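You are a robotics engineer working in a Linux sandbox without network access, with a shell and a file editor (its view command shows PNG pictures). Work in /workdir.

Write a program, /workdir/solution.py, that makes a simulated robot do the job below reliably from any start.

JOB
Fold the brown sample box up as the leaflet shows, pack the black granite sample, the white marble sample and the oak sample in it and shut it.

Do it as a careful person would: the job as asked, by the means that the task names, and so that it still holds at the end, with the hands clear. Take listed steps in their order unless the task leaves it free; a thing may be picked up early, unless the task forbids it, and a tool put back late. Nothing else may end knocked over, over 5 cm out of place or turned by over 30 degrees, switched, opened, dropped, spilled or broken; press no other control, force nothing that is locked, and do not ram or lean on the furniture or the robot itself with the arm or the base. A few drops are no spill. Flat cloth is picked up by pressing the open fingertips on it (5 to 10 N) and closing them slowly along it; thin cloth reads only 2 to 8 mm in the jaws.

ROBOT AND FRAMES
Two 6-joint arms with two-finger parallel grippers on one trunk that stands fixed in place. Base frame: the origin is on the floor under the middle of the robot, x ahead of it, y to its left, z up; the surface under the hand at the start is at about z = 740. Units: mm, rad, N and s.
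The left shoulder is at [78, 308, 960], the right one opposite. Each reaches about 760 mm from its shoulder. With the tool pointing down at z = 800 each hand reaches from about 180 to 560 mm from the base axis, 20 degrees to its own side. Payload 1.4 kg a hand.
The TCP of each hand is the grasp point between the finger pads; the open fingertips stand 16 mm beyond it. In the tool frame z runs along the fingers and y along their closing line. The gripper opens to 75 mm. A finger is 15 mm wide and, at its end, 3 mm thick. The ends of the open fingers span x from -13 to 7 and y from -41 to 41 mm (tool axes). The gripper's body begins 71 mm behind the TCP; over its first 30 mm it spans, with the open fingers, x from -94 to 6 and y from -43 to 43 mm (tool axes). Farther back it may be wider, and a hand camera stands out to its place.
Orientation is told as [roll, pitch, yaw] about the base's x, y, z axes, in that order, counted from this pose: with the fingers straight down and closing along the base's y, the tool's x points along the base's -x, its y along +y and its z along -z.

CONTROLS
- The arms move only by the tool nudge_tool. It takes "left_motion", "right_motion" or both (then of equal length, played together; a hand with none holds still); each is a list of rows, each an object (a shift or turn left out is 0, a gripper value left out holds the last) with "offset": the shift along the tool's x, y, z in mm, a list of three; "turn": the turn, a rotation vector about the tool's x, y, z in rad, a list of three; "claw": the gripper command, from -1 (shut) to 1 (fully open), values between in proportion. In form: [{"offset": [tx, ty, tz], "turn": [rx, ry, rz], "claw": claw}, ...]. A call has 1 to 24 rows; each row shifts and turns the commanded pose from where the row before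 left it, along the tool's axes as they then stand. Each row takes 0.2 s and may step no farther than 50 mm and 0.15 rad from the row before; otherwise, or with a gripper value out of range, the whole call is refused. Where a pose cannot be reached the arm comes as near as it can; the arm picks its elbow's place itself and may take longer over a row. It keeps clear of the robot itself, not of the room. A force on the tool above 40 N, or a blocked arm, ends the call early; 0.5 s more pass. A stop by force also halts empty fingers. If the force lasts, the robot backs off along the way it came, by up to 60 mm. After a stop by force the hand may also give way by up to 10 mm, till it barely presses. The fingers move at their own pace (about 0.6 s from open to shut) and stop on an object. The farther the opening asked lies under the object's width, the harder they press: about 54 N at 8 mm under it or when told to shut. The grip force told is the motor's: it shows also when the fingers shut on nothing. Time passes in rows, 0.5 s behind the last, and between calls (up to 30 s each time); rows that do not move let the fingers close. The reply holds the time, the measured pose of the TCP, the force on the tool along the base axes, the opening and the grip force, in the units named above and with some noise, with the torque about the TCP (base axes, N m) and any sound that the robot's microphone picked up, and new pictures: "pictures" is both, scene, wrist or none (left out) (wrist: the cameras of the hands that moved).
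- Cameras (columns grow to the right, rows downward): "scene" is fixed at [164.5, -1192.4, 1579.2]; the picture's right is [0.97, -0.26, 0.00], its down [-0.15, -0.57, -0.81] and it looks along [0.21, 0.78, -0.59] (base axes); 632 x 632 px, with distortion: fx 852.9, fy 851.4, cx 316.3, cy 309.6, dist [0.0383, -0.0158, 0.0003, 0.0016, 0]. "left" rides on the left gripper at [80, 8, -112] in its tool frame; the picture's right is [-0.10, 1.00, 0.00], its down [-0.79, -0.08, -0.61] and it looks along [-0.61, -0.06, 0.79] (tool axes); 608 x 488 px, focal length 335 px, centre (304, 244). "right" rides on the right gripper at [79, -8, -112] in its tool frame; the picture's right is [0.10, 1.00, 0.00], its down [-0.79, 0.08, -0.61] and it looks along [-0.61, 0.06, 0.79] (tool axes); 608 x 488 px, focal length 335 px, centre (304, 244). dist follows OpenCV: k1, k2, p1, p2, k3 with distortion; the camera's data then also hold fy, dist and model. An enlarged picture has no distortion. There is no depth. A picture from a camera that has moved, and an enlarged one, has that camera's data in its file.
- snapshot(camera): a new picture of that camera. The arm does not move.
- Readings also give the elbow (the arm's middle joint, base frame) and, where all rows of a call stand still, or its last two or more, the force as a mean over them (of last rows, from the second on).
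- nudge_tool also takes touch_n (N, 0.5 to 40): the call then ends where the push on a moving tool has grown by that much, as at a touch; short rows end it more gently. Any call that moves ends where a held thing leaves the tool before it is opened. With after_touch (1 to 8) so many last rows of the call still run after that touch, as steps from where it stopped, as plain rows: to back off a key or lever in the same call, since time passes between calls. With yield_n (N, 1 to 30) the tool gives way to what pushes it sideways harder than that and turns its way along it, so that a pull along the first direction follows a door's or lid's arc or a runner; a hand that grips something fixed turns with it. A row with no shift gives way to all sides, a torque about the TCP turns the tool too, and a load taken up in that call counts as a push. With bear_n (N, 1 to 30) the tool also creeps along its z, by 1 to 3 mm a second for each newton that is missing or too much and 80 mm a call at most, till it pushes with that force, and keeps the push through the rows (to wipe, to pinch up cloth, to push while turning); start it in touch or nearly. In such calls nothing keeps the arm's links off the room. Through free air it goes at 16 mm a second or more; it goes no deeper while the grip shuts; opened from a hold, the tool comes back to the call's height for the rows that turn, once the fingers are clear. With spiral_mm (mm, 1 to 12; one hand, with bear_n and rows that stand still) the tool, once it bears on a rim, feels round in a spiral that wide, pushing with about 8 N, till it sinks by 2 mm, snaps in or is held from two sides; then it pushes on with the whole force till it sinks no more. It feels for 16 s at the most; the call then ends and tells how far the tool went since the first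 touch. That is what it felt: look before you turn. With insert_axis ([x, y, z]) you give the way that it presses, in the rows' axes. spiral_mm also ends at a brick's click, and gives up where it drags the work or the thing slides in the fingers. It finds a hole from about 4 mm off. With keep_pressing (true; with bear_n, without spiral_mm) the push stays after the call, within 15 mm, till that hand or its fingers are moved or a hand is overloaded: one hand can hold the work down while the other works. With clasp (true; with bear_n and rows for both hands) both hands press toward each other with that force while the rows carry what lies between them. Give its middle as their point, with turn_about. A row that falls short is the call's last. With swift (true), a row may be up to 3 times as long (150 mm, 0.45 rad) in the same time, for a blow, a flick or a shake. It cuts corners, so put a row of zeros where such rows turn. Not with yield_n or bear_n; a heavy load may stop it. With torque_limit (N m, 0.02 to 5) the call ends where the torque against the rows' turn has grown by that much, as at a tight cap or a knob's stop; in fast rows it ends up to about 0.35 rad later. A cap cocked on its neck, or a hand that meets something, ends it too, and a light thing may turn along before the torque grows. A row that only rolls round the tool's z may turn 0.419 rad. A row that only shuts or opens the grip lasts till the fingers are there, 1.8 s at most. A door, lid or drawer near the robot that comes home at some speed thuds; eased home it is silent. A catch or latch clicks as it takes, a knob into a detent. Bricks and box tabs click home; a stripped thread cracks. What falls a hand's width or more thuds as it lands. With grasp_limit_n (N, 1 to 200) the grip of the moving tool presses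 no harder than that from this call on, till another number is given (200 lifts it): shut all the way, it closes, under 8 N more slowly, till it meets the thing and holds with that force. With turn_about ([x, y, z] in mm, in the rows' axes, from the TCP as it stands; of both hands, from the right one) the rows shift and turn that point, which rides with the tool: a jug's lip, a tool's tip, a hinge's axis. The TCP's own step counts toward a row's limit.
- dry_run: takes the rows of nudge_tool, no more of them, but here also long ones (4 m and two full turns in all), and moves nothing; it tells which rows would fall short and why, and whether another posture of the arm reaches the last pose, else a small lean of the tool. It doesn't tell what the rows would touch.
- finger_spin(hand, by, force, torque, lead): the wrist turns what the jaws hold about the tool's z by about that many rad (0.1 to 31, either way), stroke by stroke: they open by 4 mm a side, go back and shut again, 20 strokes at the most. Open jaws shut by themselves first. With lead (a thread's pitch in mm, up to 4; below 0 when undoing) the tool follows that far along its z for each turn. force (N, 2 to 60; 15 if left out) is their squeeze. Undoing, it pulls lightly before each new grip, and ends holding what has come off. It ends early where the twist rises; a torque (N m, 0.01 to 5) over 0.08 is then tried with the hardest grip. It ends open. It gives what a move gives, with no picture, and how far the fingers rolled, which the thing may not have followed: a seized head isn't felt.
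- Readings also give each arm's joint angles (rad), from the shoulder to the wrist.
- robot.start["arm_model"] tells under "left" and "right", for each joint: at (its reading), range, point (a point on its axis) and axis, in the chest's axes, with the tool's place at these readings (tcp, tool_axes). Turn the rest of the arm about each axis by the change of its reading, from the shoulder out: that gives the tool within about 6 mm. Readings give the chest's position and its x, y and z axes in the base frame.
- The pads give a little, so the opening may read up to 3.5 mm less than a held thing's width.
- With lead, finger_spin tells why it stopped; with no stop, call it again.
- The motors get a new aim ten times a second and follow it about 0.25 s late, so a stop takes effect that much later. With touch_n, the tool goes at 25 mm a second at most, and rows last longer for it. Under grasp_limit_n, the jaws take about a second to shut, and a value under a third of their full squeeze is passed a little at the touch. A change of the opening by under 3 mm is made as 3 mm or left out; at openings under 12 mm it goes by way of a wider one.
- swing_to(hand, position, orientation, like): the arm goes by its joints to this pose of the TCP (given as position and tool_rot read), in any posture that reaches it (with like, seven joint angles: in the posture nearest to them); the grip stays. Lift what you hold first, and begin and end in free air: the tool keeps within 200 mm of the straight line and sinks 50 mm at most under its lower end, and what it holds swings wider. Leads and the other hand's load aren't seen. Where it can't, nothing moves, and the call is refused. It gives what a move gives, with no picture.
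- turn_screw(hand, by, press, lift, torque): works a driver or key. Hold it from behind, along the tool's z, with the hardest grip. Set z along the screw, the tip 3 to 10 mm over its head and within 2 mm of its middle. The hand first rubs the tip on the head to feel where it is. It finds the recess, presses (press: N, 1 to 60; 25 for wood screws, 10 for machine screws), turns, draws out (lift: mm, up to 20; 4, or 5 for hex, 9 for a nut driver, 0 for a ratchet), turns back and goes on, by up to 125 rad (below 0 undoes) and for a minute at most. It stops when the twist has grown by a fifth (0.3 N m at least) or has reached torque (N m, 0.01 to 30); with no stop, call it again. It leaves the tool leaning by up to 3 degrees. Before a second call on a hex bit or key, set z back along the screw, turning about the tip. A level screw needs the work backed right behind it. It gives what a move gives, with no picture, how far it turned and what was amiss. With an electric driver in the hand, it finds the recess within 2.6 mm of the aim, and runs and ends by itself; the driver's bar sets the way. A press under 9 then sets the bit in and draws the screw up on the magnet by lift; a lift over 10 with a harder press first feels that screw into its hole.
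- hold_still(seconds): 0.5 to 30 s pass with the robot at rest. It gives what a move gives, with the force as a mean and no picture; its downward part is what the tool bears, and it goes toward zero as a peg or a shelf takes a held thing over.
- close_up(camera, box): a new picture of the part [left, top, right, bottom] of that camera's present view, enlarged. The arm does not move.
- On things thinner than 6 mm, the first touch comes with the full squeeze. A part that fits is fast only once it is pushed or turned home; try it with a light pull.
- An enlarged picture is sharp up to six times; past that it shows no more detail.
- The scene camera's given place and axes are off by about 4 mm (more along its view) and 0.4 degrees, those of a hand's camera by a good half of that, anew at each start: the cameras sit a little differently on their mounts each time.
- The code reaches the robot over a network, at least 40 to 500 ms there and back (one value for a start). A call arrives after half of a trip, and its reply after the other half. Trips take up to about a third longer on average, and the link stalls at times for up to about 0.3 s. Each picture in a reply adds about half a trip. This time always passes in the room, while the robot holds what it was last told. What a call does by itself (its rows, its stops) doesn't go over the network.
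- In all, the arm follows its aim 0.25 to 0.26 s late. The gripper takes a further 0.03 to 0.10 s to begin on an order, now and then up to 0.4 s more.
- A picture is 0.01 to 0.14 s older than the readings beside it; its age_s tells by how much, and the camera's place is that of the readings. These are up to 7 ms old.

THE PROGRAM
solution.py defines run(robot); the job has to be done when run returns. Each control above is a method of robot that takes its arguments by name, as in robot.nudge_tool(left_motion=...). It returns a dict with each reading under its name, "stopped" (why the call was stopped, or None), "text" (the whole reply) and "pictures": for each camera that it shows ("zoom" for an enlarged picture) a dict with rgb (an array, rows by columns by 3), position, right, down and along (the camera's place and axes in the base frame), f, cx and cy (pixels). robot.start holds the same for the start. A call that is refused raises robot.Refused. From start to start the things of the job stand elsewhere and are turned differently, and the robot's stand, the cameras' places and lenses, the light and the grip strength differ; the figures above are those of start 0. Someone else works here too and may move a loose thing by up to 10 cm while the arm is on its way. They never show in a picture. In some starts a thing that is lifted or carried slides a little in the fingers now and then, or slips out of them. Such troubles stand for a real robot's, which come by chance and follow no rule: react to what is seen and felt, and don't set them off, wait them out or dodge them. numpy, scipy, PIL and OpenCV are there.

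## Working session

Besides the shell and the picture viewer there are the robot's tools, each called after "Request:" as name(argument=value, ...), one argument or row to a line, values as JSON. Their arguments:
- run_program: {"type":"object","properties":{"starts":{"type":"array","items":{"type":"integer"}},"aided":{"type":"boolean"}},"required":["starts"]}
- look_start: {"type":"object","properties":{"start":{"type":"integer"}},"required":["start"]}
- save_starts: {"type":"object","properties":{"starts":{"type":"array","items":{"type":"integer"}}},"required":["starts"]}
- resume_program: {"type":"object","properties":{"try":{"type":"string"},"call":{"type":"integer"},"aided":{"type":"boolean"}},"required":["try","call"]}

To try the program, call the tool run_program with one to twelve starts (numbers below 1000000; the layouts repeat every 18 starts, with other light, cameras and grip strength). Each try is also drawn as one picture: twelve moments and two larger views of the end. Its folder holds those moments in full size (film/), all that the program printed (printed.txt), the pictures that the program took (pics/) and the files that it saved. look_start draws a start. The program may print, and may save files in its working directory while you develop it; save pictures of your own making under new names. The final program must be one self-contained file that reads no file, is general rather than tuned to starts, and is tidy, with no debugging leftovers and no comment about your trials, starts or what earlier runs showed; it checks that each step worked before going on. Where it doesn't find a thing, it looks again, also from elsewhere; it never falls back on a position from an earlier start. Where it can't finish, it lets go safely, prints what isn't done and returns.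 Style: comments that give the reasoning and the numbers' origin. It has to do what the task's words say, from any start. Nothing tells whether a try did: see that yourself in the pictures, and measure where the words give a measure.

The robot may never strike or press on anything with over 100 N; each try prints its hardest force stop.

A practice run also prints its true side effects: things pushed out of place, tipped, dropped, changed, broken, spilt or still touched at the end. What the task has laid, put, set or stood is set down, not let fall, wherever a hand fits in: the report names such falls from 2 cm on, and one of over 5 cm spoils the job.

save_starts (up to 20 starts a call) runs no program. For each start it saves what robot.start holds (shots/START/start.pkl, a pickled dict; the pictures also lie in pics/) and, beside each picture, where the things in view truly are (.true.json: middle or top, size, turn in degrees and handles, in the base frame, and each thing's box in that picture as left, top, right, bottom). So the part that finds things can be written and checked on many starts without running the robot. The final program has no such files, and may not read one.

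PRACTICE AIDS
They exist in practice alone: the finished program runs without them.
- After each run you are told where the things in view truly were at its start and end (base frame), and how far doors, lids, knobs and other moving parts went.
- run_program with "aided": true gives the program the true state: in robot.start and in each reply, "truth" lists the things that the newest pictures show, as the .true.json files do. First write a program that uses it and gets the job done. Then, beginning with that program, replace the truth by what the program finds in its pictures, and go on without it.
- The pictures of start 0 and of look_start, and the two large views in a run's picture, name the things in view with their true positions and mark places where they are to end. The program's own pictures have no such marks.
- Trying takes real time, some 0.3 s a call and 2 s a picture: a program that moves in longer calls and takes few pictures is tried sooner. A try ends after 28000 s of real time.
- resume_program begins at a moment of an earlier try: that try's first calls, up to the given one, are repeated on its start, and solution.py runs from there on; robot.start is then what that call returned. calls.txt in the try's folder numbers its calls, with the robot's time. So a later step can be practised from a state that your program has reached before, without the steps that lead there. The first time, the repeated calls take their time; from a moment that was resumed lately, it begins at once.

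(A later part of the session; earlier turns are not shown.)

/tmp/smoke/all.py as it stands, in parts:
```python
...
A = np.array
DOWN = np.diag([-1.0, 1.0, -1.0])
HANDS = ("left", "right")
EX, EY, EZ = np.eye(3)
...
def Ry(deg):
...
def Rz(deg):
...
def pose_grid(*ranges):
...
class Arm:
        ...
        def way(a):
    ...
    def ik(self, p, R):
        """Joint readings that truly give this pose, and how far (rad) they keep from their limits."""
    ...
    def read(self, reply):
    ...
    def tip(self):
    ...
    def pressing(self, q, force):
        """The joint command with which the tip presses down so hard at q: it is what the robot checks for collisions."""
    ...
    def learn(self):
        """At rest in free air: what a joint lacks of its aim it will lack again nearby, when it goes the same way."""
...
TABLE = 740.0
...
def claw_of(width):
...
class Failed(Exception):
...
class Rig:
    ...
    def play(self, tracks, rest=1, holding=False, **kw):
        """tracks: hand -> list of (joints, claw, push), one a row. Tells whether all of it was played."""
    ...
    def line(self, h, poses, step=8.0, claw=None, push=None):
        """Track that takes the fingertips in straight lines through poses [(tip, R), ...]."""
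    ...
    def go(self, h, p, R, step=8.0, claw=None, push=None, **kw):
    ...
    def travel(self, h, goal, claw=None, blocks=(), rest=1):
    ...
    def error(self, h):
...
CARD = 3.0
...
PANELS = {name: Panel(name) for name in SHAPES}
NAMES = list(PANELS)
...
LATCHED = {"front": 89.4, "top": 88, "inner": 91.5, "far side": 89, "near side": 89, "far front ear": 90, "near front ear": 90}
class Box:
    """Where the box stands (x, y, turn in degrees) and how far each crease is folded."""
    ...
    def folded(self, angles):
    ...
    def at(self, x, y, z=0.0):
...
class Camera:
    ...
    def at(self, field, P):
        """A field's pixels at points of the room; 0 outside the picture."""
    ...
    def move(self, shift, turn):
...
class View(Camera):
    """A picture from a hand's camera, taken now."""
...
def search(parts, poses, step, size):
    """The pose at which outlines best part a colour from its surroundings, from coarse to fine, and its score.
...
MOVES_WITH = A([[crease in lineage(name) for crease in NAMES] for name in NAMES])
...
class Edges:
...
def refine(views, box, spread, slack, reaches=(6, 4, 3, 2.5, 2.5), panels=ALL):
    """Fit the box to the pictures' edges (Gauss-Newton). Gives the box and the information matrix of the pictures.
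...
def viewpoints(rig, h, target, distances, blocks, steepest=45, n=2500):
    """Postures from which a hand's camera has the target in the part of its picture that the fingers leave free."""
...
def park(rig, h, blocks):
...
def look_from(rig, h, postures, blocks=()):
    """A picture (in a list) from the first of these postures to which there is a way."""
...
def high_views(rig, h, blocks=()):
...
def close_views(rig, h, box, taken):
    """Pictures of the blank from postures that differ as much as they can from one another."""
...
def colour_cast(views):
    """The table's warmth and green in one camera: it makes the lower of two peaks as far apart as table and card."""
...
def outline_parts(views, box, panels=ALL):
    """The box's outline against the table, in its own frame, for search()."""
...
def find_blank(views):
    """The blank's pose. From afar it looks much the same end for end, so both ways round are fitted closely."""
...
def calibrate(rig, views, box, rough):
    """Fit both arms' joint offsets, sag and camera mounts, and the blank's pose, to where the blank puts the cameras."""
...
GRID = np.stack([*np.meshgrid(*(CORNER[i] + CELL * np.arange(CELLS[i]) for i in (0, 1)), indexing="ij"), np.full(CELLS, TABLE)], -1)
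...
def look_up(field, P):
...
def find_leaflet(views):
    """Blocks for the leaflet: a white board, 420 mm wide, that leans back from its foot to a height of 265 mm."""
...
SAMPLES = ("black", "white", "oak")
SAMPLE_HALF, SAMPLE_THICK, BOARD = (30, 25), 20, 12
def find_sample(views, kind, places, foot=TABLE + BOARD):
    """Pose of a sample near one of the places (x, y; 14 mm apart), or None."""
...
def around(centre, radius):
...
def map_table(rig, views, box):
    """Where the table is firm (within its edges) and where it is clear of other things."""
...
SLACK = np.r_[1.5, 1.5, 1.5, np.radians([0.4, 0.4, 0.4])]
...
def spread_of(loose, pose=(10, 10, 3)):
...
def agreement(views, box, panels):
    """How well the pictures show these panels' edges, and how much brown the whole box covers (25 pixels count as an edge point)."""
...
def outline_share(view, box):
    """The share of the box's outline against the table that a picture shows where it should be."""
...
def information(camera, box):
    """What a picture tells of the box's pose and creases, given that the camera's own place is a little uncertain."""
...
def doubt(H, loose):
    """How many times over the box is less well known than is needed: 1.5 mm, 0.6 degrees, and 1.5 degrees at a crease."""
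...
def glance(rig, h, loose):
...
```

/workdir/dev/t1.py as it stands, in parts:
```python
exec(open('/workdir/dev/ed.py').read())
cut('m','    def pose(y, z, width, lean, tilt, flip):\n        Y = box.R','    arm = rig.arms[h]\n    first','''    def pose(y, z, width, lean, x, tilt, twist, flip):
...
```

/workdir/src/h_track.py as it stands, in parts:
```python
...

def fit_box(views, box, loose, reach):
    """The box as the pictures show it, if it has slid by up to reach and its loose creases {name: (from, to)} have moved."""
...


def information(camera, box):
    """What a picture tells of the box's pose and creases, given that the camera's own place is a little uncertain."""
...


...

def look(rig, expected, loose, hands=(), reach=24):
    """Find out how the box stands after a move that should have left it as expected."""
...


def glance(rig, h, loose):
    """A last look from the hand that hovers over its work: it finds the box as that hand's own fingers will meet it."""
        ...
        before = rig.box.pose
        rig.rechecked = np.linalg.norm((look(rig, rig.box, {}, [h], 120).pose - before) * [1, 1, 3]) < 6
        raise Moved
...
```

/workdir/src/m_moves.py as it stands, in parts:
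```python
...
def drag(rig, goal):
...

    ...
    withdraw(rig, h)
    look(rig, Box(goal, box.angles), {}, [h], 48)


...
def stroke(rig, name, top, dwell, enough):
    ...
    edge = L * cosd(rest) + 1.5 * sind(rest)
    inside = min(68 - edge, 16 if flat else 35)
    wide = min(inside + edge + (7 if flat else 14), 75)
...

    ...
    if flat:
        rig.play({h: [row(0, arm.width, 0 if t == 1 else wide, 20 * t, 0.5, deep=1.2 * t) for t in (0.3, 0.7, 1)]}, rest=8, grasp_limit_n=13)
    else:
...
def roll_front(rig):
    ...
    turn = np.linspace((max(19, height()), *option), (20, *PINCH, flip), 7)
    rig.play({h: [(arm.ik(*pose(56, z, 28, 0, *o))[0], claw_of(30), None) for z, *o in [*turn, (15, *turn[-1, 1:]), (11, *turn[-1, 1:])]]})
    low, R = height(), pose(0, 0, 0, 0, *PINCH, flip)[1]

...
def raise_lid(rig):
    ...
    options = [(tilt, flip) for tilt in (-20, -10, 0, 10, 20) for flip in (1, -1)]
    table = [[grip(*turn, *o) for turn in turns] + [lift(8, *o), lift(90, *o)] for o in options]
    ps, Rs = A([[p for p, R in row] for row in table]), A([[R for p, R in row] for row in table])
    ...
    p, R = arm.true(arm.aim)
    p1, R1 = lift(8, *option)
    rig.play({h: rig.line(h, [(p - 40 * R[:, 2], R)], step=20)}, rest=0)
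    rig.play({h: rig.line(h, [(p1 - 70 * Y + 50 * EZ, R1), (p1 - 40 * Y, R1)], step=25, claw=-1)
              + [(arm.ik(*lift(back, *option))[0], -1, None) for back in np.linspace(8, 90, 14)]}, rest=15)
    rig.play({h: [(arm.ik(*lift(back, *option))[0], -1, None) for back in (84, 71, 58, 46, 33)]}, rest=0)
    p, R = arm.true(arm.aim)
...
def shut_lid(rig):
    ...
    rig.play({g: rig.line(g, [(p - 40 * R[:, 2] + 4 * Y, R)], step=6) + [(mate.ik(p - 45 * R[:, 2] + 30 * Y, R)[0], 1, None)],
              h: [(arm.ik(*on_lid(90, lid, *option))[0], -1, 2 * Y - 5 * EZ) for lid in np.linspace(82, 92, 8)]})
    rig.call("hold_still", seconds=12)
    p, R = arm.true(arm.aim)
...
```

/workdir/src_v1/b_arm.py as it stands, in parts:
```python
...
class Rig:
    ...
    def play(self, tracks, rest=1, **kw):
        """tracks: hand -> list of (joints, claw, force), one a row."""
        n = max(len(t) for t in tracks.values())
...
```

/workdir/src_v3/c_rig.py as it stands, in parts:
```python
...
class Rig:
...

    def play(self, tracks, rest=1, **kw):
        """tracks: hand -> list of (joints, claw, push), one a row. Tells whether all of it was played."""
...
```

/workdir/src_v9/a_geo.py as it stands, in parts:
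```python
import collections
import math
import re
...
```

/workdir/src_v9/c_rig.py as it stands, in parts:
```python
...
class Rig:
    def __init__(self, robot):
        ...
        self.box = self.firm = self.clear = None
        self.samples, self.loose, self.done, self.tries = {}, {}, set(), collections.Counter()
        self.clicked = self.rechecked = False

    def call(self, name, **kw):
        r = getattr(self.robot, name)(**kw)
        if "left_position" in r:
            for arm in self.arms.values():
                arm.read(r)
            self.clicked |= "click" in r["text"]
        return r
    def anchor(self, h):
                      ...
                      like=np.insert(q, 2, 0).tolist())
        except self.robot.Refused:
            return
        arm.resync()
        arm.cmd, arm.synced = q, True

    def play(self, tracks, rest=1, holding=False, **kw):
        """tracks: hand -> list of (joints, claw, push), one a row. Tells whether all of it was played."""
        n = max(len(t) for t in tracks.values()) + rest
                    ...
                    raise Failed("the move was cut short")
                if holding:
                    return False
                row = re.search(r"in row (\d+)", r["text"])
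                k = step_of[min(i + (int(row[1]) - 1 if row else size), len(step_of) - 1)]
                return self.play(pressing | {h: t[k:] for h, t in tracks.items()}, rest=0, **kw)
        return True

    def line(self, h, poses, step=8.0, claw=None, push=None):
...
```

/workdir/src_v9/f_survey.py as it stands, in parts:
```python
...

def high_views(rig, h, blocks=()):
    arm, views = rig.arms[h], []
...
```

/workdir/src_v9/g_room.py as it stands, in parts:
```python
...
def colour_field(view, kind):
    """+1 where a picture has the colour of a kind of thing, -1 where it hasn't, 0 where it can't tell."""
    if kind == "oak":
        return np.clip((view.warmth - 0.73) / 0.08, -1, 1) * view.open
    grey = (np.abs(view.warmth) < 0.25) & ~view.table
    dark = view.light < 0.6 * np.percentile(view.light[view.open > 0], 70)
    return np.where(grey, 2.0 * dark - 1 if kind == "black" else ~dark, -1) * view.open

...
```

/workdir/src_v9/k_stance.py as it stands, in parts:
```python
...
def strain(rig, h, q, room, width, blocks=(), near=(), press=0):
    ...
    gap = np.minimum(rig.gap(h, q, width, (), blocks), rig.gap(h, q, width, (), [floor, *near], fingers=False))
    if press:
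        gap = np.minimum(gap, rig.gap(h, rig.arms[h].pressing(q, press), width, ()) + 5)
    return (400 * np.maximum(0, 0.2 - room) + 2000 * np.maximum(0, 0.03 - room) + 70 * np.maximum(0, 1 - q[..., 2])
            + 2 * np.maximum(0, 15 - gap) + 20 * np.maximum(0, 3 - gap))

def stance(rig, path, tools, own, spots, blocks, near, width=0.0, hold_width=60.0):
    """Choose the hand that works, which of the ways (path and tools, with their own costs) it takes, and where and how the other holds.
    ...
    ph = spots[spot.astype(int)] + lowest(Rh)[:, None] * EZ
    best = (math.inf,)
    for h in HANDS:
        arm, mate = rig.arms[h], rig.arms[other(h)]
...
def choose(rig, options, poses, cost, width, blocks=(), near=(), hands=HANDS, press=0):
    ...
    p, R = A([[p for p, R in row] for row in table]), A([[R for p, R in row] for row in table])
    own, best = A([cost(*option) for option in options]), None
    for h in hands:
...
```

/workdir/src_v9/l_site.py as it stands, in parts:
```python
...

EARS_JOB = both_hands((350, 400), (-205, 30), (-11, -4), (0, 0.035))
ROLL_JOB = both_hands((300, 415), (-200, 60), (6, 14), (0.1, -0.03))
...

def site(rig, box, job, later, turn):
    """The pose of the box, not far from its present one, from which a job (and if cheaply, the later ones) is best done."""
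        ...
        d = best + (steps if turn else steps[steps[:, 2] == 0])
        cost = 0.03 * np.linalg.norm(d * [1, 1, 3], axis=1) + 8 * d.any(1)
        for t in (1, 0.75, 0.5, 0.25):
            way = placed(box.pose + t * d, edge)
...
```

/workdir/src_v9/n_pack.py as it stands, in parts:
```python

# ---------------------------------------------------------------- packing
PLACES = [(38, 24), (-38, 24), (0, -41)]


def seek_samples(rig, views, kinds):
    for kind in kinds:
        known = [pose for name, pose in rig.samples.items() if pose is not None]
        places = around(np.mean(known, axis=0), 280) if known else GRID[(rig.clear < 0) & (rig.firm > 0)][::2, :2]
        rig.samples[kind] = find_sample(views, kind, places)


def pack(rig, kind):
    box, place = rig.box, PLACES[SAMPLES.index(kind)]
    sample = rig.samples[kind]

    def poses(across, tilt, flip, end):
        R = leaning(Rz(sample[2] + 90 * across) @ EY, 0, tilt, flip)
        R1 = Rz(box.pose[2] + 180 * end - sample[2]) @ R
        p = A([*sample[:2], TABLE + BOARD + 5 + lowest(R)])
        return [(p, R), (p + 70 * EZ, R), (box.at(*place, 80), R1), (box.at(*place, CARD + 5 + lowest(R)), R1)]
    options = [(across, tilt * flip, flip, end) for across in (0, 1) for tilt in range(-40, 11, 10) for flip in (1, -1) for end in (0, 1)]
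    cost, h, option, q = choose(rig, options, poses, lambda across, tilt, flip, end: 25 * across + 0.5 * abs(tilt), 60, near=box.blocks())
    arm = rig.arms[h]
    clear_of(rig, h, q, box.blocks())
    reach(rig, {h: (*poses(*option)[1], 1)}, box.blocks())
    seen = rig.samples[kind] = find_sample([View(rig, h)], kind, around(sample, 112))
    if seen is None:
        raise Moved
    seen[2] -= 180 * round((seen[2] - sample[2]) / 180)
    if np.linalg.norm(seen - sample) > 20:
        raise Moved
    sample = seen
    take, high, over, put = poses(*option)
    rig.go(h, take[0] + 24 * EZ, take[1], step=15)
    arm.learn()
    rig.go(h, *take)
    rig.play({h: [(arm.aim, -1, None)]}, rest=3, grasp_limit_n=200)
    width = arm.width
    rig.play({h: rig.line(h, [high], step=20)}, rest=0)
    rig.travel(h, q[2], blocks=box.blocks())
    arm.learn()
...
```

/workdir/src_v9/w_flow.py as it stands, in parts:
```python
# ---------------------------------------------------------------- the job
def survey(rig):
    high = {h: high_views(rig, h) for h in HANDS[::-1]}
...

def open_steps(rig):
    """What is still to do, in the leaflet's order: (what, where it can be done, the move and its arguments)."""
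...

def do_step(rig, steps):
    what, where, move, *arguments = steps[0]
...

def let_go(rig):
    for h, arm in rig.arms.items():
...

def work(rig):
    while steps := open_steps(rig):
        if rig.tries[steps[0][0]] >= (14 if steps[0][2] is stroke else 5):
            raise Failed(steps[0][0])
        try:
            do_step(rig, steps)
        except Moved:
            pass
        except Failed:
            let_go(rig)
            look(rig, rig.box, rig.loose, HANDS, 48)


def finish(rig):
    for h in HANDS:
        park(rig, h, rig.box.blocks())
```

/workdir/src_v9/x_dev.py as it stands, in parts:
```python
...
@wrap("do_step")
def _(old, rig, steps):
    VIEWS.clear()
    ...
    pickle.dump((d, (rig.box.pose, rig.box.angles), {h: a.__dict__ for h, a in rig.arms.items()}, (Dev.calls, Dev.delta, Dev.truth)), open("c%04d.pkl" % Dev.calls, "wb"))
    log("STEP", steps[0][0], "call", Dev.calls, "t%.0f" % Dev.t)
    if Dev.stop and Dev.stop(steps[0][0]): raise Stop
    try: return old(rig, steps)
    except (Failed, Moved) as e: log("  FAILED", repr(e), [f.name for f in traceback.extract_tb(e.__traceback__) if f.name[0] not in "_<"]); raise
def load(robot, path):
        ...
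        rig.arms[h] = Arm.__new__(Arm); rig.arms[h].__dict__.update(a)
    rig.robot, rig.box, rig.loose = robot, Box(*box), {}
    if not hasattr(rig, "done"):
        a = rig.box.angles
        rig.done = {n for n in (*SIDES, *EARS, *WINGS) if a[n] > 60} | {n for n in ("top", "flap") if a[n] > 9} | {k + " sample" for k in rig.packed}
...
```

View /workdir/dev/a.png

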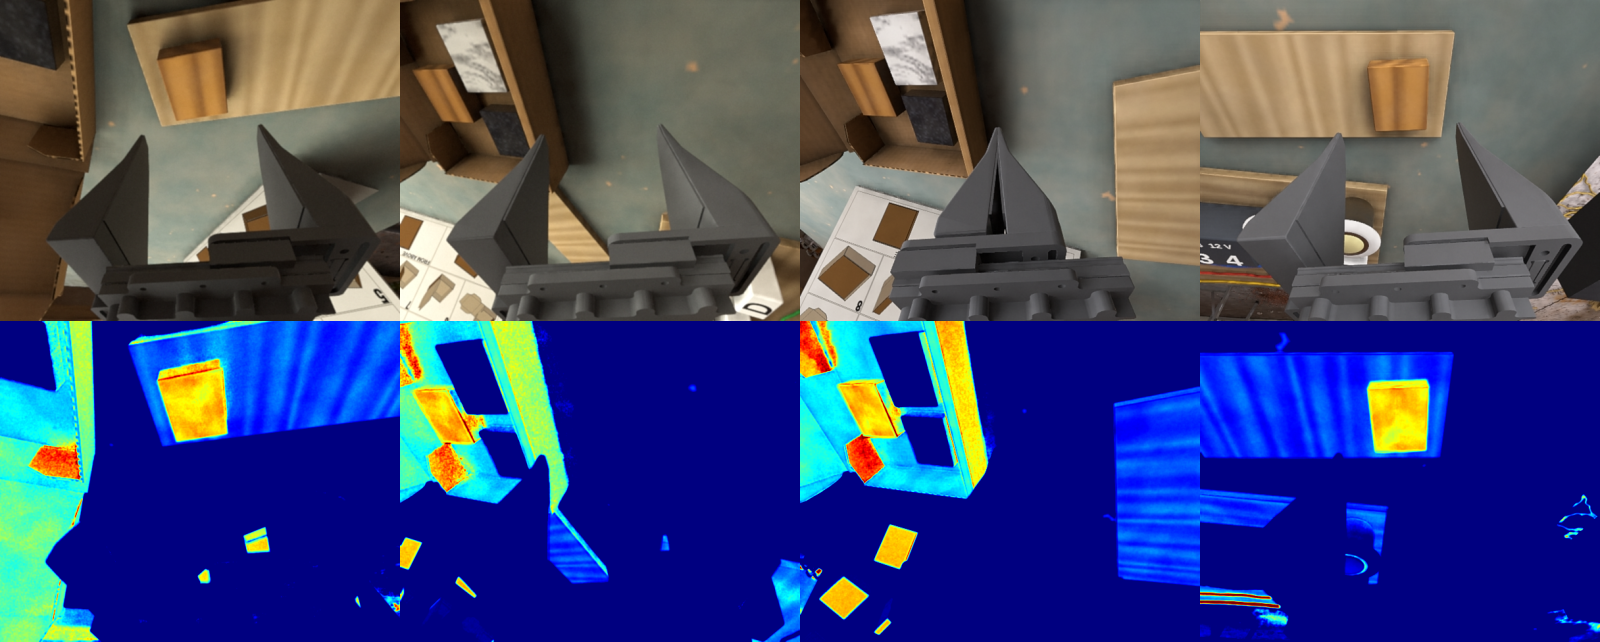

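```bash
cd /workdir && cat dev/strokes.py; python3 dev/strokes.py '06[89]*' 'a0<9' 70 | cut -c1-170
```

```text
import sys,re,glob
sys.path.insert(0,'/workdir/dev'); from lg import blocks
for f in sorted(glob.glob('/workdir/runs/%s/log.txt'%sys.argv[1])):
    ang={}
    for b in blocks(f):
        m=re.match(r'STEP (far side|near side|top|far wing|near wing|flap) call (\d+)',b[0])
        ab=m and (''.join(w[0] for w in m[1].split()) if ' ' in m[1] else m[1]); a0=ang.get(ab,0); seq=[]
        for l in b:
            if l.startswith('     '):
                for k,v in re.findall(r' ([a-z]{2,})(-?\d+)(?= |$)',l): ang[k]=int(v)
                x=re.search(r'w([\d.]+) g(-?\d+) F(-?\d+)',l)
                if x: seq.append('%.0f/%s/%s:%d%s'%(float(x[1]),x[2],x[3],ang.get(ab,0),'S' if 'SLIP' in l else '!' if '!' in l else 'h' if 'hold' in l else ''))
            if 'glance' in l: seq=[]
        ch=[l for l in b if 'choose' in l and re.search(r'-\d\d\.\]',l)]
        if m and ch and eval(sys.argv[2]):
            print(f.split('start')[1].split('/')[0],m[2],ab,re.sub(r'[\s.]+',' ',ch[0].replace('choose','').replace('ight','').replace('eft','')).replace('[ ','[').replace(' ]',']'),a0,'>',ang.get(ab,0),' '.join(seq[1:int(sys.argv[3])]))
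19 73 fs  r 0 [0 0 1 -44] 0 > 11 70/0/4:0 59/9/24:0 26/0/25:11 69/0/6:11 69/0/-3:11 75/0/-1:11 75/0/-3:11
19 143 ns  r 4 [0 -5 1 -44] 0 > 0 69/0/5:0 61/13/24:0! 74/0/18:0 75/0/-3:0 75/0/-3:0
19 157 ns  r 2 [15 0 1 -44] 0 > 23 70/0/7:0 62/14/20:0 42/15/18:46 70/0/-2:23 70/0/-3:23 75/0/-3:23
19 341 top  r 16 [15 -5 1 -44] 0 > 15 75/0/4:0 67/8/21:0 48/0/18:15 75/0/6:15 75/0/-3:15 75/0/1:15 75/0/2:15 75/0/3:15 75/0/-1:15
21 71 fs  r 2 [-15 0 -1 -44] 0 > 6 70/0/3:0 63/16/23:0 26/0/17:6 69/0/3:6 69/0/-2:6 75/0/3:6
21 84 fs  r 6 [-15 5 -1 -44] 6 > 24 69/0/2:6 63/9/20:6 43/4/16:51 70/0/6:24 70/0/-0:24 75/0/-0:24
21 130 ns  r 9 [0 -10 1 -44] 0 > 0 70/0/6:0 56/9/23:0 12/0/17:0 70/0/3:0 70/0/-3:0 75/0/2:0
21 145 ns  r 9 [0 -10 1 -44] 0 > 17 70/0/5:0 56/8/22:0 23/0/19:17 69/0/2:17 69/0/-3:17 75/0/1:17
21 283 top  l 8 [15 -5 1 -44] 0 > 11 75/0/6:0 66/12/23:0 46/0/19:11 75/0/3:11 75/0/-3:11 75/0/2:11 75/0/1:11 75/0/-3:11 75/0/-1:11
21 379 fw  r 0 [0 0 1 -44] 0 > 0 62/0/2:0 55/14/24:0 11/0/19:0 62/0/5:0 62/0/-4:0 75/0/-2:0
21 392 fw  r 0 [0 0 1 -44] 0 > 0 62/0/3:0 54/14/24:0 11/0/21:0 61/0/5:0 61/0/-4:0 75/0/1:0
21 405 fw  r 0 [0 0 1 -44] 0 > 0 61/0/4:0 55/13/22:0 14/0/22:0 62/0/5:0 62/0/-3:0 62/0/0:0 75/0/0:0
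21 420 fw  r 0 [0 0 1 -44] 0 > 2 62/0/2:0 55/8/24:0 12/0/18:2 61/0/6:2 62/0/-3:2 75/0/0:2
21 435 fw  r 0 [0 0 1 -44] 2 > 19 62/0/5:2 55/8/24:3 34/16/16:49 62/0/7:10 62/0/-4:19 75/0/-1:19 75/0/-0:19
21 478 nw  r 12 [15 0 -1 -39] 0 > 14 61/0/9:0 50/13/22:0 16/0/16:14 62/0/6:14 62/0/-3:14 75/0/-4:14
21 518 flap  r 6 [-15 5 -1 -44] 0 > 4 61/0/3:0 53/11/22:0 41/0/22:4 61/0/2:4 61/0/-3:4 75/0/2:4
21 531 flap  r 6 [-15 5 -1 -44] 4 > 27 61/0/5:4 52/10/25:6 38/2/19:57 60/0/2:27 61/0/-3:27 75/0/2:27
27 74 fs  r 0 [0 0 -1 -44] 0 > 10 70/0/5:0 61/8/22:0 27/0/21:10 69/0/6:10 69/0/-4:10 75/0/-2:10 75/0/-3:10
27 146 ns  r 0 [0 0 1 -44] 0 > 10 70/0/6:0 62/15/21:0 8/0/16:10 70/0/3:10 70/0/-2:10 74/0/-1:10
27 327 top  r 15 [15 -10 1 -44] 0 > 12 75/0/5:0 63/10/20:0 47/11/19:34 74/0/8:12 75/0/-3:12 75/0/0:12 75/0/-3:12 75/0/-2:12 75/0/1:12
27 437 fw  r 0 [0 0 1 -44] 0 > 3 62/0/3:0 51/11/20:0 11/0/18:3 61/0/5:3 61/0/-3:3 74/0/2:3
27 450 fw  r 0 [0 0 -1 -44] 3 > 19 61/0/4:3 54/13/21:3 35/15/15:48 61/0/12:19 61/0/-4:19 74/0/-2:19 74/0/-2:19
27 539 nw  r 0 [0 0 -1 -44] 0 > 0 61/0/11:0 50/10/24:0 9/0/17:0 62/0/4:0 62/0/-4:0 74/0/-1:0
27 552 nw  r 0 [0 0 -1 -44] 0 > 0 62/0/16:0 52/10/22:0 10/0/18:0 62/0/4:0 62/0/-4:0 75/0/-3:0 74/0/1:0
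27 570 nw  r 0 [0 0 -1 -44] 0 > 0 62/0/13:0 50/14/17:0! 70/0/17:0 70/0/-2:0 74/0/-2:0
27 584 nw  r 0 [0 0 -1 -44] 0 > 0 61/0/11:0 52/12/17:0! 72/0/18:0 73/0/-3:0 74/0/2:0
27 621 nw  r 0 [0 0 1 -44] 0 > 0 61/0/16:0 50/16/21:0! 70/0/19:0 70/0/-3:0 75/0/3:0
27 637 nw  r 0 [0 0 -1 -44] 0 > 0 62/0/11:0 53/12/22:0 13/0/18:0 62/0/5:0 62/0/-3:0 75/0/-1:0
27 655 nw  r 0 [0 0 -1 -44] 0 > 0 62/0/14:0 50/9/15:0! 70/0/19:0 70/0/-3:0 75/0/-1:0 75/0/-2:0
27 670 nw  r 0 [0 0 -1 -44] 0 > 0 61/0/14:0 52/9/17:0! 72/0/11:0 72/0/-3:0 75/0/1:0
28 71 fs  r 0 [0 0 1 -44] 0 > 15 70/0/4:0 63/14/22:0 28/0/23:15 69/0/5:15 69/0/-2:15 75/0/-2:15
28 150 ns  r 4 [0 -5 1 -44] 0 > 0 70/0/8:0 59/12/21:0 6/0/16:0 70/0/5:0 70/0/-3:0 74/0/-2:0
28 164 ns  r 2 [15 0 1 -44] 0 > 22 70/0/9:0 59/10/21:0 33/0/16:22 69/0/3:22 69/0/-3:22 75/0/3:22
28 353 top  r 15 [15 -5 1 -44] 0 > 5 75/0/5:0 64/12/22:0 47/0/28:6 74/0/6:5 75/0/-3:5 75/0/-0:5 75/0/-3:5 75/0/3:5 75/0/-3:5
28 377 top  r 20 [15 -5 1 -44] 5 > 14 74/0/4:5 66/11/21:5 47/4/20:37 75/0/6:14 75/0/-2:14 75/0/-2:14 75/0/-4:14 75/0/0:14 75/0/-3:14
34 97 fs  r 4 [0 5 1 -44] 0 > 23 70/0/2:0 61/10/23:0 10/0/17:23 69/0/5:23 69/0/-3:23 75/0/0:23
34 178 ns  l 10 [-15 10 -1 -44] 0 > 22 70/0/6:0 61/11/21:0 43/8/18:48 70/0/4:22 70/0/-4:22 75/0/-0:22
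34 319 top  l 7 [15 -5 1 -44] 0 > 15 75/0/6:0 65/8/22:0 50/0/20:15 75/0/4:15 75/0/-3:15 75/0/-3:15 75/0/2:15 75/0/-0:15 75/0/-1:15
35 120 fs  r 0 [0 0 1 -44] 0 > 11 70/0/3:0 62/15/23:0 11/0/20:11 70/0/5:11 70/0/-3:11 75/0/-0:11
35 191 ns  l 10 [-15 10 -1 -44] 0 > 23 70/0/4:0 63/10/21:0 44/4/18:46 69/0/4:23 69/0/-3:23 75/0/-2:23
35 347 top  l 13 [15 -5 1 -44] 0 > 13 75/0/7:0 63/12/24:0 47/12/18:34 75/0/4:13 75/0/-3:13 75/0/-3:13 75/0/-3:13 75/0/3:13 75/0/-4:13
19 492 fw  r 0 [0 0 1 -44] 0 > 3 62/0/4:0 53/12/24:0 12/0/24:3 61/0/6:3 61/0/-3:3 75/0/2:3 75/0/-0:3
19 508 fw  r 0 [0 0 1 -44] 3 > 18 61/0/5:3 52/10/23:3 35/8/19:49 62/0/6:13 62/0/-3:18 75/0/2:18
19 550 nw  r 10 [0 0 1 -39] 0 > 10 62/0/11:0 52/10/23:0 21/0/18:10 61/0/4:10 61/0/-3:10 75/0/0:10
19 592 flap  r 6 [-15 5 -1 -44] 0 > 18 61/0/4:0 52/14/24:0 38/0/20:18 61/0/5:18 61/0/-2:18 75/0/0:18
```

```bash
cd /workdir && python3 dev/lg.py '068_start27' '^STEP near wing call (539|570)' | cut -c1-200 | head -30; python3 dev/lg.py '068_start21' '^STEP far wing call (379|435)' | cut -c1-200 | head -24
```

```text
## 068_start27 near wing call 539 t951
choose right 0 [ 0. 0. -1. -44.]
541 r(-101,-205,74.2) e(0,-0,1) w61.2 g0 F-0
glance r [-1.9 0.1 0.3] 0.99
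543 r(-102,-206,8.3) e(-0,-1,-0) w61.2 g0 F2
544 r(-104,-204,1.2) e(-2,1,4) w61.2 g0 F11
545 r(-102,-205,-0.3) e(2,-1,-0) w50.2 g10 F24
546 r(-80,-206,4.4) e(14,-1,-12) w9.1 g0 F17
547 r(-110,-205,1.5) e(-2,-0,2) w61.9 g0 F4
548 r(-105,-206,75.1) e(3,-1,0) w61.9 g0 F-4
551 l(-74,-48,109.8) e(2,0,-3) w74.5 g0 F-1
look 552 rl [0.99, 0.98] [294.5 -66.2 14.1] nw-2 | err [ 1.3 -1.6 0.2] nbe3 cpu0.5
## 068_start27 near wing call 570 t1006
choose right 0 [ 0. 0. -1. -44.]
572 r(-103,-203,72.7) e(-2,2,-1) w61.9 g0 F3 box(-4,1,1)^0
glance r [-3.8 0.2 0.3] 0.99
574 r(-102,-205,9.0) e(-1,-0,0) w61.9 g0 F4
575 r(-103,-204,1.3) e(-2,1,4) w61.6 g0 F13
576 r(-100,-205,0.8) e(3,-1,1) w50.5 g14 F17 ! right hand out of reach, approached as far as the arm can: row 3 (row 3: the arm would meet the robot's body;
FAILED Failed('the move was cut short') ['do_step', 'stroke', 'play']
577 r(-110,-205,0.9) e(-9,0,1) w70.3 g0 F17
578 r(-122,-201,62.0) e(-21,4,-13) w70.3 g0 F-2
581 swing
583 l(8,-33,134.5) e(-2,-2,-3) w74.5 g0 F-2
look 584 lrl [0.97, 0.98, 0.95] [294.5 -68.7 12.7] nw0 | err [ 4.3 -1.1 -0.2] nbe3 cpu1.0
## 068_start21 far wing call 379 t697
choose right 0 [ 0. 0. 1. -44.]
381 r(100,-205,74.0) e(-1,-0,0) w61.8 g0 F3
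glance r [-0.3 -0. 0.1] 0.98
383 r(101,-205,8.1) e(-0,0,-0) w61.8 g0 F4
384 r(101,-205,-1.6) e(-1,0,1) w61.8 g0 F2
385 r(100,-205,-0.9) e(-0,-1,2) w54.7 g14 F24
386 r(75,-209,3.6) e(-15,-3,-13) w11.4 g0 F19
387 r(124,-204,0.3) e(20,1,1) w61.5 g0 F5 box(7,0,1)^0
388 r(105,-205,72.4) e(1,0,-3) w61.6 g0 F-4 box(7,0,1)^0
391 r(20,-83,102.5) e(-4,-4,-5) w74.6 g0 F-2 box(7,0,1)^0
look 392 rr [0.98, 0.98] [355.4 23. 2.1] fw0 | err [0.3 0.4 0.3] nbe3 cpu0.5
## 068_start21 far wing call 435 t802
choose right 0 [ 0. 0. 1. -44.]
437 r(98,-207,71.8) e(-3,-2,-2) w62.0 g0 F-0
glance r [-1.8 0.3 -0.1] 0.98
439 r(99,-207,7.3) e(-2,-2,-1) w62.0 g0 F3
440 r(94,-207,-2.0) e(-7,-2,1) w62.0 g0 F5
441 r(98,-208,-1.6) e(4,-1,2) w55.0 g8 F24 fw3
442 r(91,-212,11.8) e(4,-4,-4) w34.5 g16 F16 fw49
443 r(120,-204,1.2) e(19,4,3) w61.5 g0 F7 fw10
444 r(101,-206,71.3) e(-0,2,-4) w61.7 g0 F-4 fw19
447 l(53,228,142.6) e(-33,216,12) w75.0 g0 F-1
448 l(86,14,129.9) e(-0,2,-1) w75.0 g0 F-0
```

```bash
cd /workdir && cp -r src src_v10 && python3 - <<'EOF'
exec(open('dev/ed.py').read())
# ---- rig
sub('c','''        self.samples, self.loose, self.done, self.tries = {}, {}, set(), collections.Counter()
''','''        self.samples, self.loose, self.done = {}, {}, set()
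        self.setbacks, self.lost_at = 0, None
''')
sub('c','''        r = getattr(self.robot, name)(**kw)
''','''        try:
            r = getattr(self.robot, name)(**kw)
        except self.robot.Refused as refusal:
            raise Failed("%s was refused: %s" % (name, refusal))
''')
sub('c','''        except self.robot.Refused:
            return
''','''        except Failed:
            return
''')
sub('c','rest=1, holding=False, **kw','rest=1, **kw')
sub('c','''                if holding:
                    return False
''','')
sub('c','''rest=0, **kw)
        return True
''','''rest=0, **kw)
''')
sub('c',' one a row. Tells whether all of it was played."""',' one a row."""')
sub('a','import collections\n','')
# ---- tracker
cut('h','def fit_box(','def information(','''def fit_from(views, box, loose, reach, capture):
    """The box as the pictures show it, if it has slid by up to reach and its loose creases {name: (from, to)} have moved."""
    for view in views:
        view.p, view.R = view.home
    wide = [name for name in loose if np.ptp(loose[name]) > 45]
    known = ~MOVES_WITH[:, [NAMES.index(name) for name in wide]].any(1)
    step = max(6, reach / 8)
    shifts, turns = np.arange(-reach, reach + 1, step), np.linspace(-1, 1, 2 * int(reach / step) + 1) * reach / 3
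    pose = search(outline_parts(views, box, known), box.pose + pose_grid(shifts, shifts, turns), step, 150)[0]
    box = refine(views, Box(pose, box.angles), spread_of({}), [SLACK] * len(views), np.geomspace(capture, 3, 4).round(), known)[0]
    chained = [(PANELS[name].parent, name) for name in wide if PANELS[name].parent in wide]
    for names in chained + [(name,) for name in loose] * min(2, len(loose)):
        angles = pose_grid(*(np.arange(loose[name][0], loose[name][1] + 1, 3 if len(names) == 1 else 7) for name in names))
        box = max((box.folded(dict(zip(names, each))) for each in angles), key=lambda b: agreement(views, b, MOVES_WITH[:, NAMES.index(names[0])]))
    return refine(views, box, spread_of(loose), [SLACK] * len(views), (4, 3, 2.5, 2.5))[0]


def fit_box(views, expected, loose):
    """The best of several fits that search ever more widely, and the share of its outline that each picture shows."""
    fits = []
    for reach, capture, good in ((24, 6, 0.93), (48, 12, 0.85), (120, 9, 0.5), (240, 12, 0)):
        box = fit_from(views, expected, loose, reach, capture)
        fits.append((box, [outline_share(view, box) for view in views], [(view.p, view.R) for view in views]))
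        if min(fits[-1][1]) > good:
            break
    box, shares, cameras = max(fits, key=lambda fit: sum(fit[1]))
    for view, camera in zip(views, cameras):
        view.p, view.R = camera
    return box, shares


''')
cut('h','def look(','def glance(','''def look(rig, expected, loose, hands=()):
    """Find out how the box stands after a move that should have left it as expected."""
    box, views = expected, [View(rig, h) for h in hands]
    for attempt in range(4):
        views += best_view(rig, box, views, loose)
        if len(views) > 1:
            box, shares = fit_box(views, expected, loose)
            if min(shares) > 0.85 and doubt(sum(information(view, box) for view in views), loose) < 0.3 + 0.6 * len(loose):
                break
            if attempt and np.mean(shares) < 0.85:
                loose = {name: (max(0, angle - 22), angle + 22) for name, angle in expected.angles.items()
                         if name != "base" and not (rig.clicked and name in LATCHED)} | loose
    rig.box, rig.loose = Box(box.pose, expected.angles | {name: box.angles[name] for name in loose}), {}
    return rig.box


''')
sub('h','look(rig, rig.box, {}, [h], 120)','look(rig, rig.box, {}, [h])')
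sub('m','{}, [h], 48)','{}, [h])')
# ---- stance: variety after setbacks, keep presses away from the shoulder
sub('k','''    if press:
        gap = np.minimum(gap, rig.gap(h, rig.arms[h].pressing(q, press), width, ()) + 5)
''','''    if press:
        gap = np.minimum(gap, rig.gap(h, rig.arms[h].pressing(q, press), width, ()) + 5)
''')
sub('k','''def stance(''','''def whim(rig, n):
    """A little chance in the costs of n options, which grows with each setback: what has failed is then tried another way."""
    return 5 * min(rig.setbacks, 4) * rig.rng.uniform(0, 1, n)


def stance(''')
sub('k','''    best = (math.inf,)
''','''    own, best = own + whim(rig, len(own)), (math.inf,)
''')
sub('k','own, best = A([cost(*option) for option in options]), None','own, best = A([cost(*option) for option in options]) + whim(rig, len(options)), None')
# ---- moves
sub('m','min(68 - edge, 16 if flat else 35)','min(68 - edge, (16, 16, 22, 22)[rig.setbacks % 4] if flat else 35)')
sub('m','rest=8, grasp_limit_n=13)','rest=8,\n                 grasp_limit_n=(12, 9, 12, 9, 15)[rig.setbacks % 5])')
sub('m','''    rig.play({h: [(arm.ik(*pose(56, z, 28, 0, *o))[0], claw_of(30), None) for z, *o in [*turn, (15, *turn[-1, 1:]), (11, *turn[-1, 1:])]]})
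''','''    slide = box.R[:, 0] * flip * max(-2, (PINCH[0] - option[0]) / 30)
    rig.play({h: [(arm.ik(*pose(56, z, 28, 0, *o))[0], claw_of(30), slide if z > 11 else None)
                  for z, *o in [*turn, (15, *turn[-1, 1:]), (11, *turn[-1, 1:])]]})
''')
sub('m','[lift(8, *o), lift(90, *o)]','[lift(11, *o), lift(90, *o)]')
sub('m','p1, R1 = lift(8, *option)','p1, R1 = lift(11, *option)')
sub('m','''    rig.play({h: rig.line(h, [(p1 - 70 * Y + 50 * EZ, R1), (p1 - 40 * Y, R1)], step=25, claw=-1)
              + [(arm.ik(*lift(back, *option))[0], -1, None) for back in np.linspace(8, 90, 14)]}, rest=15)
''','''    rig.go(h, p1 - 70 * Y + 40 * EZ, R1, step=25, claw=-1, rest=0)
    rig.play({h: rig.line(h, [(p1 - 40 * Y, R1), (p1, R1)], step=12)
              + [(arm.ik(*lift(back, *option))[0], -1, None) for back in np.linspace(16, 90, 13)]}, rest=15)
''')
sub('m','''              h: [(arm.ik(*on_lid(90, lid, *option))[0], -1, 2 * Y - 5 * EZ) for lid in np.linspace(82, 92, 8)]})
''','''              h: [(arm.ik(*on_lid(90, lid, *option))[0], -1, 2 * Y - 2 * EZ) for lid in np.linspace(82, 91, 8)]})
    for press in (3, 4, 5.5, 7, 9):
        if rig.error(h)[2] > 0:
            rig.play({h: [(arm.aim, -1, 2 * Y - press * EZ)]}, rest=2)
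''')
sub('l','both_hands((350, 400)','both_hands((350, 390)')
sub('l','def site(rig, box, job, later, turn):','def site(rig, box, job, later, turn, elsewhere):')
sub('l','''+ 8 * d.any(1)
''','''+ 8 * d.any(1) + 30 * elsewhere * (np.linalg.norm(d[:, :2], axis=1) < 30)
''')
# ---- samples
sub('g','''    if kind == "oak":
        return np.clip((view.warmth - 0.73) / 0.08, -1, 1) * view.open
    grey = (np.abs(view.warmth) < 0.25) & ~view.table
    dark = view.light < 0.6 * np.percentile(view.light[view.open > 0], 70)
''','''    light = view.light / np.percentile(view.light[view.open > 0], 70)
    if kind == "oak":
        return np.clip((view.warmth - 0.73) / 0.08, -1, light > 0.5) * view.open
    grey, dark = (np.abs(view.warmth) < 0.25) & ~view.table, light < 0.6
''')
open('src/n_pack.py','w').write('''

# ---------------------------------------------------------------- packing
PLACES = [(38, 24), (-38, 24), (0, -41)]


def seek_sample(rig, kind):
    """Look for a sample where it was lost, and then at one spot of the table after another."""
    spots = GRID[50:90:20, 40:140:20].reshape(-1, 3)
    spots, blocks = spots[look_up(rig.firm, spots) > -30], rig.box.blocks()
    for spot in [rig.lost_at, *spots[np.argsort(np.linalg.norm(spots - rig.lost_at, axis=1))]]:
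        h, views = HANDS[int(spot[1] < -100)], []
        for _ in range(2):
            views += look_from(rig, h, viewpoints(rig, h, spot, (280, 450), blocks, 55)[:4], blocks)
        pose = find_sample(views, kind, around(spot, 224), TABLE + BOARD / 2) if views else None
        if pose is not None:
            return pose
    raise Failed("the %s sample isn't to be seen" % kind)


def set_down(rig, h, over, put, blocks):
    """Carry what the hand holds over a place and lower it till it bears. Gives how much higher the hand stays than asked."""
    arm = rig.arms[h]
    withdraw(rig, h, 85)
    rig.travel(h, arm.ik(*above(arm, *over, 0))[0], blocks=blocks)
    arm.learn()
    if arm.width > 40:
        rig.go(h, *put, step=10)
    return rig.error(h)[2]


def pack(rig, kind):
    box, place = rig.box, PLACES[SAMPLES.index(kind)]
    sample = rig.samples.pop(kind) if kind in rig.samples else seek_sample(rig, kind)
    rig.lost_at = A([*sample[:2], TABLE])

    def poses(across, tilt, flip, end):
        R = leaning(Rz(sample[2] + 90 * across) @ EY, 0, tilt, flip)
        R1 = Rz(box.pose[2] + 180 * end - sample[2]) @ R
        p = A([*sample[:2], TABLE + 3 + lowest(R)])
        return [(p + 85 * EZ, R), (p, R), (box.at(*place, 80), R1), (box.at(*place, 1 + lowest(R)), R1)]
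    options = [(across, tilt * flip, flip, end) for across in (0, 1) for tilt in range(-40, 11, 10) for flip in (1, -1) for end in (0, 1)]
    cost, h, option, q = choose(rig, options, poses, lambda across, tilt, flip, end: 25 * across + 0.5 * abs(tilt), 60, near=box.blocks())
    arm = rig.arms[h]
    clear_of(rig, h, q, box.blocks())
    reach(rig, {h: (*poses(*option)[0], 1)}, box.blocks())
    seen = find_sample([View(rig, h)], kind, around(sample, 112))
    if seen is None:
        raise Moved
    seen[2] -= 180 * round((seen[2] - sample[2]) / 180)
    if np.linalg.norm(seen - sample) > 20:
        rig.samples[kind] = seen
        raise Moved
    sample = seen
    high, take, over, put = poses(*option)
    rig.go(h, take[0] + 38 * EZ, take[1], step=15)
    arm.learn()
    rig.go(h, *take, step=6)
    rig.go(h, take[0] + (rig.error(h)[2] + 4) * EZ, take[1])
    rig.play({h: [(arm.aim, -1, None)]}, rest=3, grasp_limit_n=200)
    if not 44 < arm.width < 64:
        raise Failed("the %s sample isn't in the jaws" % kind)
    rig.lost_at = (take[0] + put[0]) / 2
    inside = set_down(rig, h, over, put, box.blocks()) < 23
    if not inside:
        set_down(rig, h, high, take, box.blocks())
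    if arm.width < 40:
        raise Failed("the %s sample has slipped out" % kind)
    rig.lost_at = arm.tip()
    rig.play({h: [(arm.aim, claw_of(arm.width + 10), None)]})
    withdraw(rig, h, 110)
    if not inside:
        raise Failed("the %s sample doesn't go down into the box" % kind)
    glance(rig, h, {})
    find_sample([View(rig, h)], kind, around(put[0], 28), TABLE + CARD)
    rig.done.add(kind + " sample")
''')
# ---- flow
cut('f','def high_views(',None,'''def high_views(rig, h, aside):
    arm, views = rig.arms[h], []
    for inward, pitch in ((0, 0), (45, 0), (40, 28), (0, 28)):
        turn = Rz(-arm.side * (inward + aside) - 8 * (h == "right"))
        q, room = arm.ik(arm.base + turn @ [255 + pitch, 0, 0] + np.arange(30, -60, -5)[:, None] * EZ, turn @ Ry(-pitch) @ DOWN)
        views += look_from(rig, h, [q[np.argmax(room > 0.05)]])
    return views
''')
cut('w','def survey(','def open_steps(','''def look_round(rig, aside):
    """Find the blank from on high and calibrate the arms on it. Gives the high views and all views, if they agree."""
    high = {}
    for h in HANDS[::-1]:
        arm = rig.arms[h]
        arm.cal, arm.cast = 0 * arm.cal, 0 * arm.cast
        high[h] = high_views(rig, h, aside)
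        if not high[h]:
            return None
        arm.cast = colour_cast(high[h])
        for view in high[h]:
            view.place()
    overview = high["left"] + high["right"]
    box = find_blank(overview)
    if box is None:
        return None
    views = overview + [view for h in HANDS for view in close_views(rig, h, box, high[h])]
    for rough in (True, False):
        box, fitting = calibrate(rig, views, box, rough)
    rig.box = box
    return (overview, views) if all(sum(view.arm.name == h for view in fitting) >= 7 for h in HANDS) else None


def survey(rig):
    found = next(filter(None, (look_round(rig, aside) for aside in (0, -15, 15, -35))), None)
    if not found:
        raise Failed("the flat box isn't to be seen")
    overview, views = found
    rig.blocks = find_leaflet(views)
    map_table(rig, views, rig.box)
    rig.lost_at = rig.box.o
    for kind in SAMPLES:
        places = around(rig.lost_at, 280) if rig.samples else GRID[(rig.clear < 20) & (rig.firm > -50)][::2, :2]
        pose = find_sample(overview, kind, places) if len(places) else None
        if pose is not None:
            rig.samples[kind], rig.lost_at = pose, A([*pose[:2], TABLE])


''')
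cut('w','def do_step(','def let_go(','''def do_step(rig, steps, moves):
    """The first of the steps, or the move of the box that it needs first. Tells whether it was such a move."""
    what, where, move, *arguments = steps[0]
    box, stuck = rig.box, rig.setbacks % 4 == 3 and not moves
    if (where(rig, box.pose[None])[0] > 10 or stuck) and moves < 2 and box.angles["back"] < 20:
        goal = site(rig, box, where, list(dict.fromkeys(step[1] for step in steps))[1:4], max(box.angles.values()) > 65, stuck)
        if (goal != box.pose).any():
            carry(rig, goal)
            return True
    move(rig, *arguments)
    return False


''')
s=open('src/w_flow.py').read()
s=s[:s.index('def work(')]+'''def work(rig):
    upset, moves = False, 0
    while steps := open_steps(rig):
        what, before = steps[0][0], rig.box.angles
        try:
            if upset:
                let_go(rig)
                look(rig, rig.box, rig.loose, HANDS)
                upset = False
                continue
            if do_step(rig, steps, moves):
                moves += 1
                continue
        except Moved:
            pass
        except Failed as trouble:
            print("%s: %s" % (what, trouble))
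            upset = True
        gained = what in rig.done or rig.clicked and what == "front wall" or rig.box.angles.get(what, 0) > before.get(what, 0) + 6
        rig.setbacks, moves = 0 if gained else rig.setbacks + 1, 0
        if rig.setbacks == 12:
            raise Failed("no way was found to do this: " + what)


def finish(rig):
    for attempt in range(3):
        try:
            let_go(rig)
            for h in HANDS:
                park(rig, h, rig.box.blocks() if rig.box else [])
            return
        except Failed as trouble:
            print("drawing back: %s" % trouble)
'''
open('src/w_flow.py','w').write(s)
sub('x','''def _(old, rig, steps):''','''def _(old, rig, steps, *a):''')
sub('x','return old(rig, steps)','return old(rig, steps, *a)')
sub('x','"t%.0f" % Dev.t)\n    if Dev.stop','"t%.0f" % Dev.t, "setbacks %d" % rig.setbacks * bool(rig.setbacks))\n    if Dev.stop')
sub('x','''rig.robot, rig.box, rig.loose = robot, Box(*box), {}
''','''rig.robot, rig.box, rig.loose = robot, Box(*box), {}
    rig.__dict__.setdefault("setbacks", 0)
''')
EOF
cat > dev/t6.py <<'EOF'
exec(open('/workdir/dev/lib.py').read())
for r,c in (('068_start27',539),('069_start19',550),('068_start21',478),('068_start28',150),('068_start19',143),('068_start27',146)):
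    rig=ckpt('/workdir/runs/%s/c%04d.pkl'%(r,c)); rig.setbacks=0
    n='near wing' if c>400 else 'near side'; o,Rp=rig.box.frames[n]; e=Rp[:,0]; arm=rig.arms['right']
    print(r,rig.box.pose,stroke_job(n)(rig,rig.box.pose[None]),np.linalg.norm((o+15*e-arm.base)[:2]).round(),[np.degrees(arm.ik(o+15*e,leaning(e,0,0,f))[0]) for f in (1,-1)])
EOF
python3 dev/t6.py
```

```text
068_start27 [296.9 -63.5  14.3] [32.1] 190.0 [array([ 17.4,  10.7, 154.2,  12.9,  89. , -86.8]), array([ -8.4,  13. , 150.7,  13.9,  89.4,  67.4])]
069_start19 [345.1 -58.1  13.3] [9.] 234.0 [array([ 16.1,  17.6, 144.8,  19. ,  88.5, -85.3]), array([ -5.1,  19.6, 141.6,  20.3,  88.7,  73.5])]
068_start21 [371.3  32.8   2.9] [9.] 252.0 [array([ 36.3,  23.9, 133.8,  25.7,  88.8, -55.1]), array([ 18.4,  18.3, 143.3,  22. ,  89. , 107. ])]
068_start28 [ 387.4 -156.5   -5.3] [0.] 269.0 [array([ 43.2,  27.7, 126.3,  22.8,  88. , -47.4]), array([ 28.8,  19.6, 140.7,  16.9,  88.1, 118.2])]
068_start19 [ 368.9 -136.2   -7.8] [4.6] 270.0 [array([ 47.5,  28.2, 126.3,  26.7,  88.3, -32.8]), array([ 35.1,  18.6, 143.1,  19.7,  88.4, 134.8])]
068_start27 [ 348.1 -126.1  -18.2] [18.9] 279.0 [array([ 51.1,  30.7, 121. ,  25.5,  88.5, -20.6]), array([ 43.7,  18.9, 141.6,  17. ,  88.6, 152. ])]
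```

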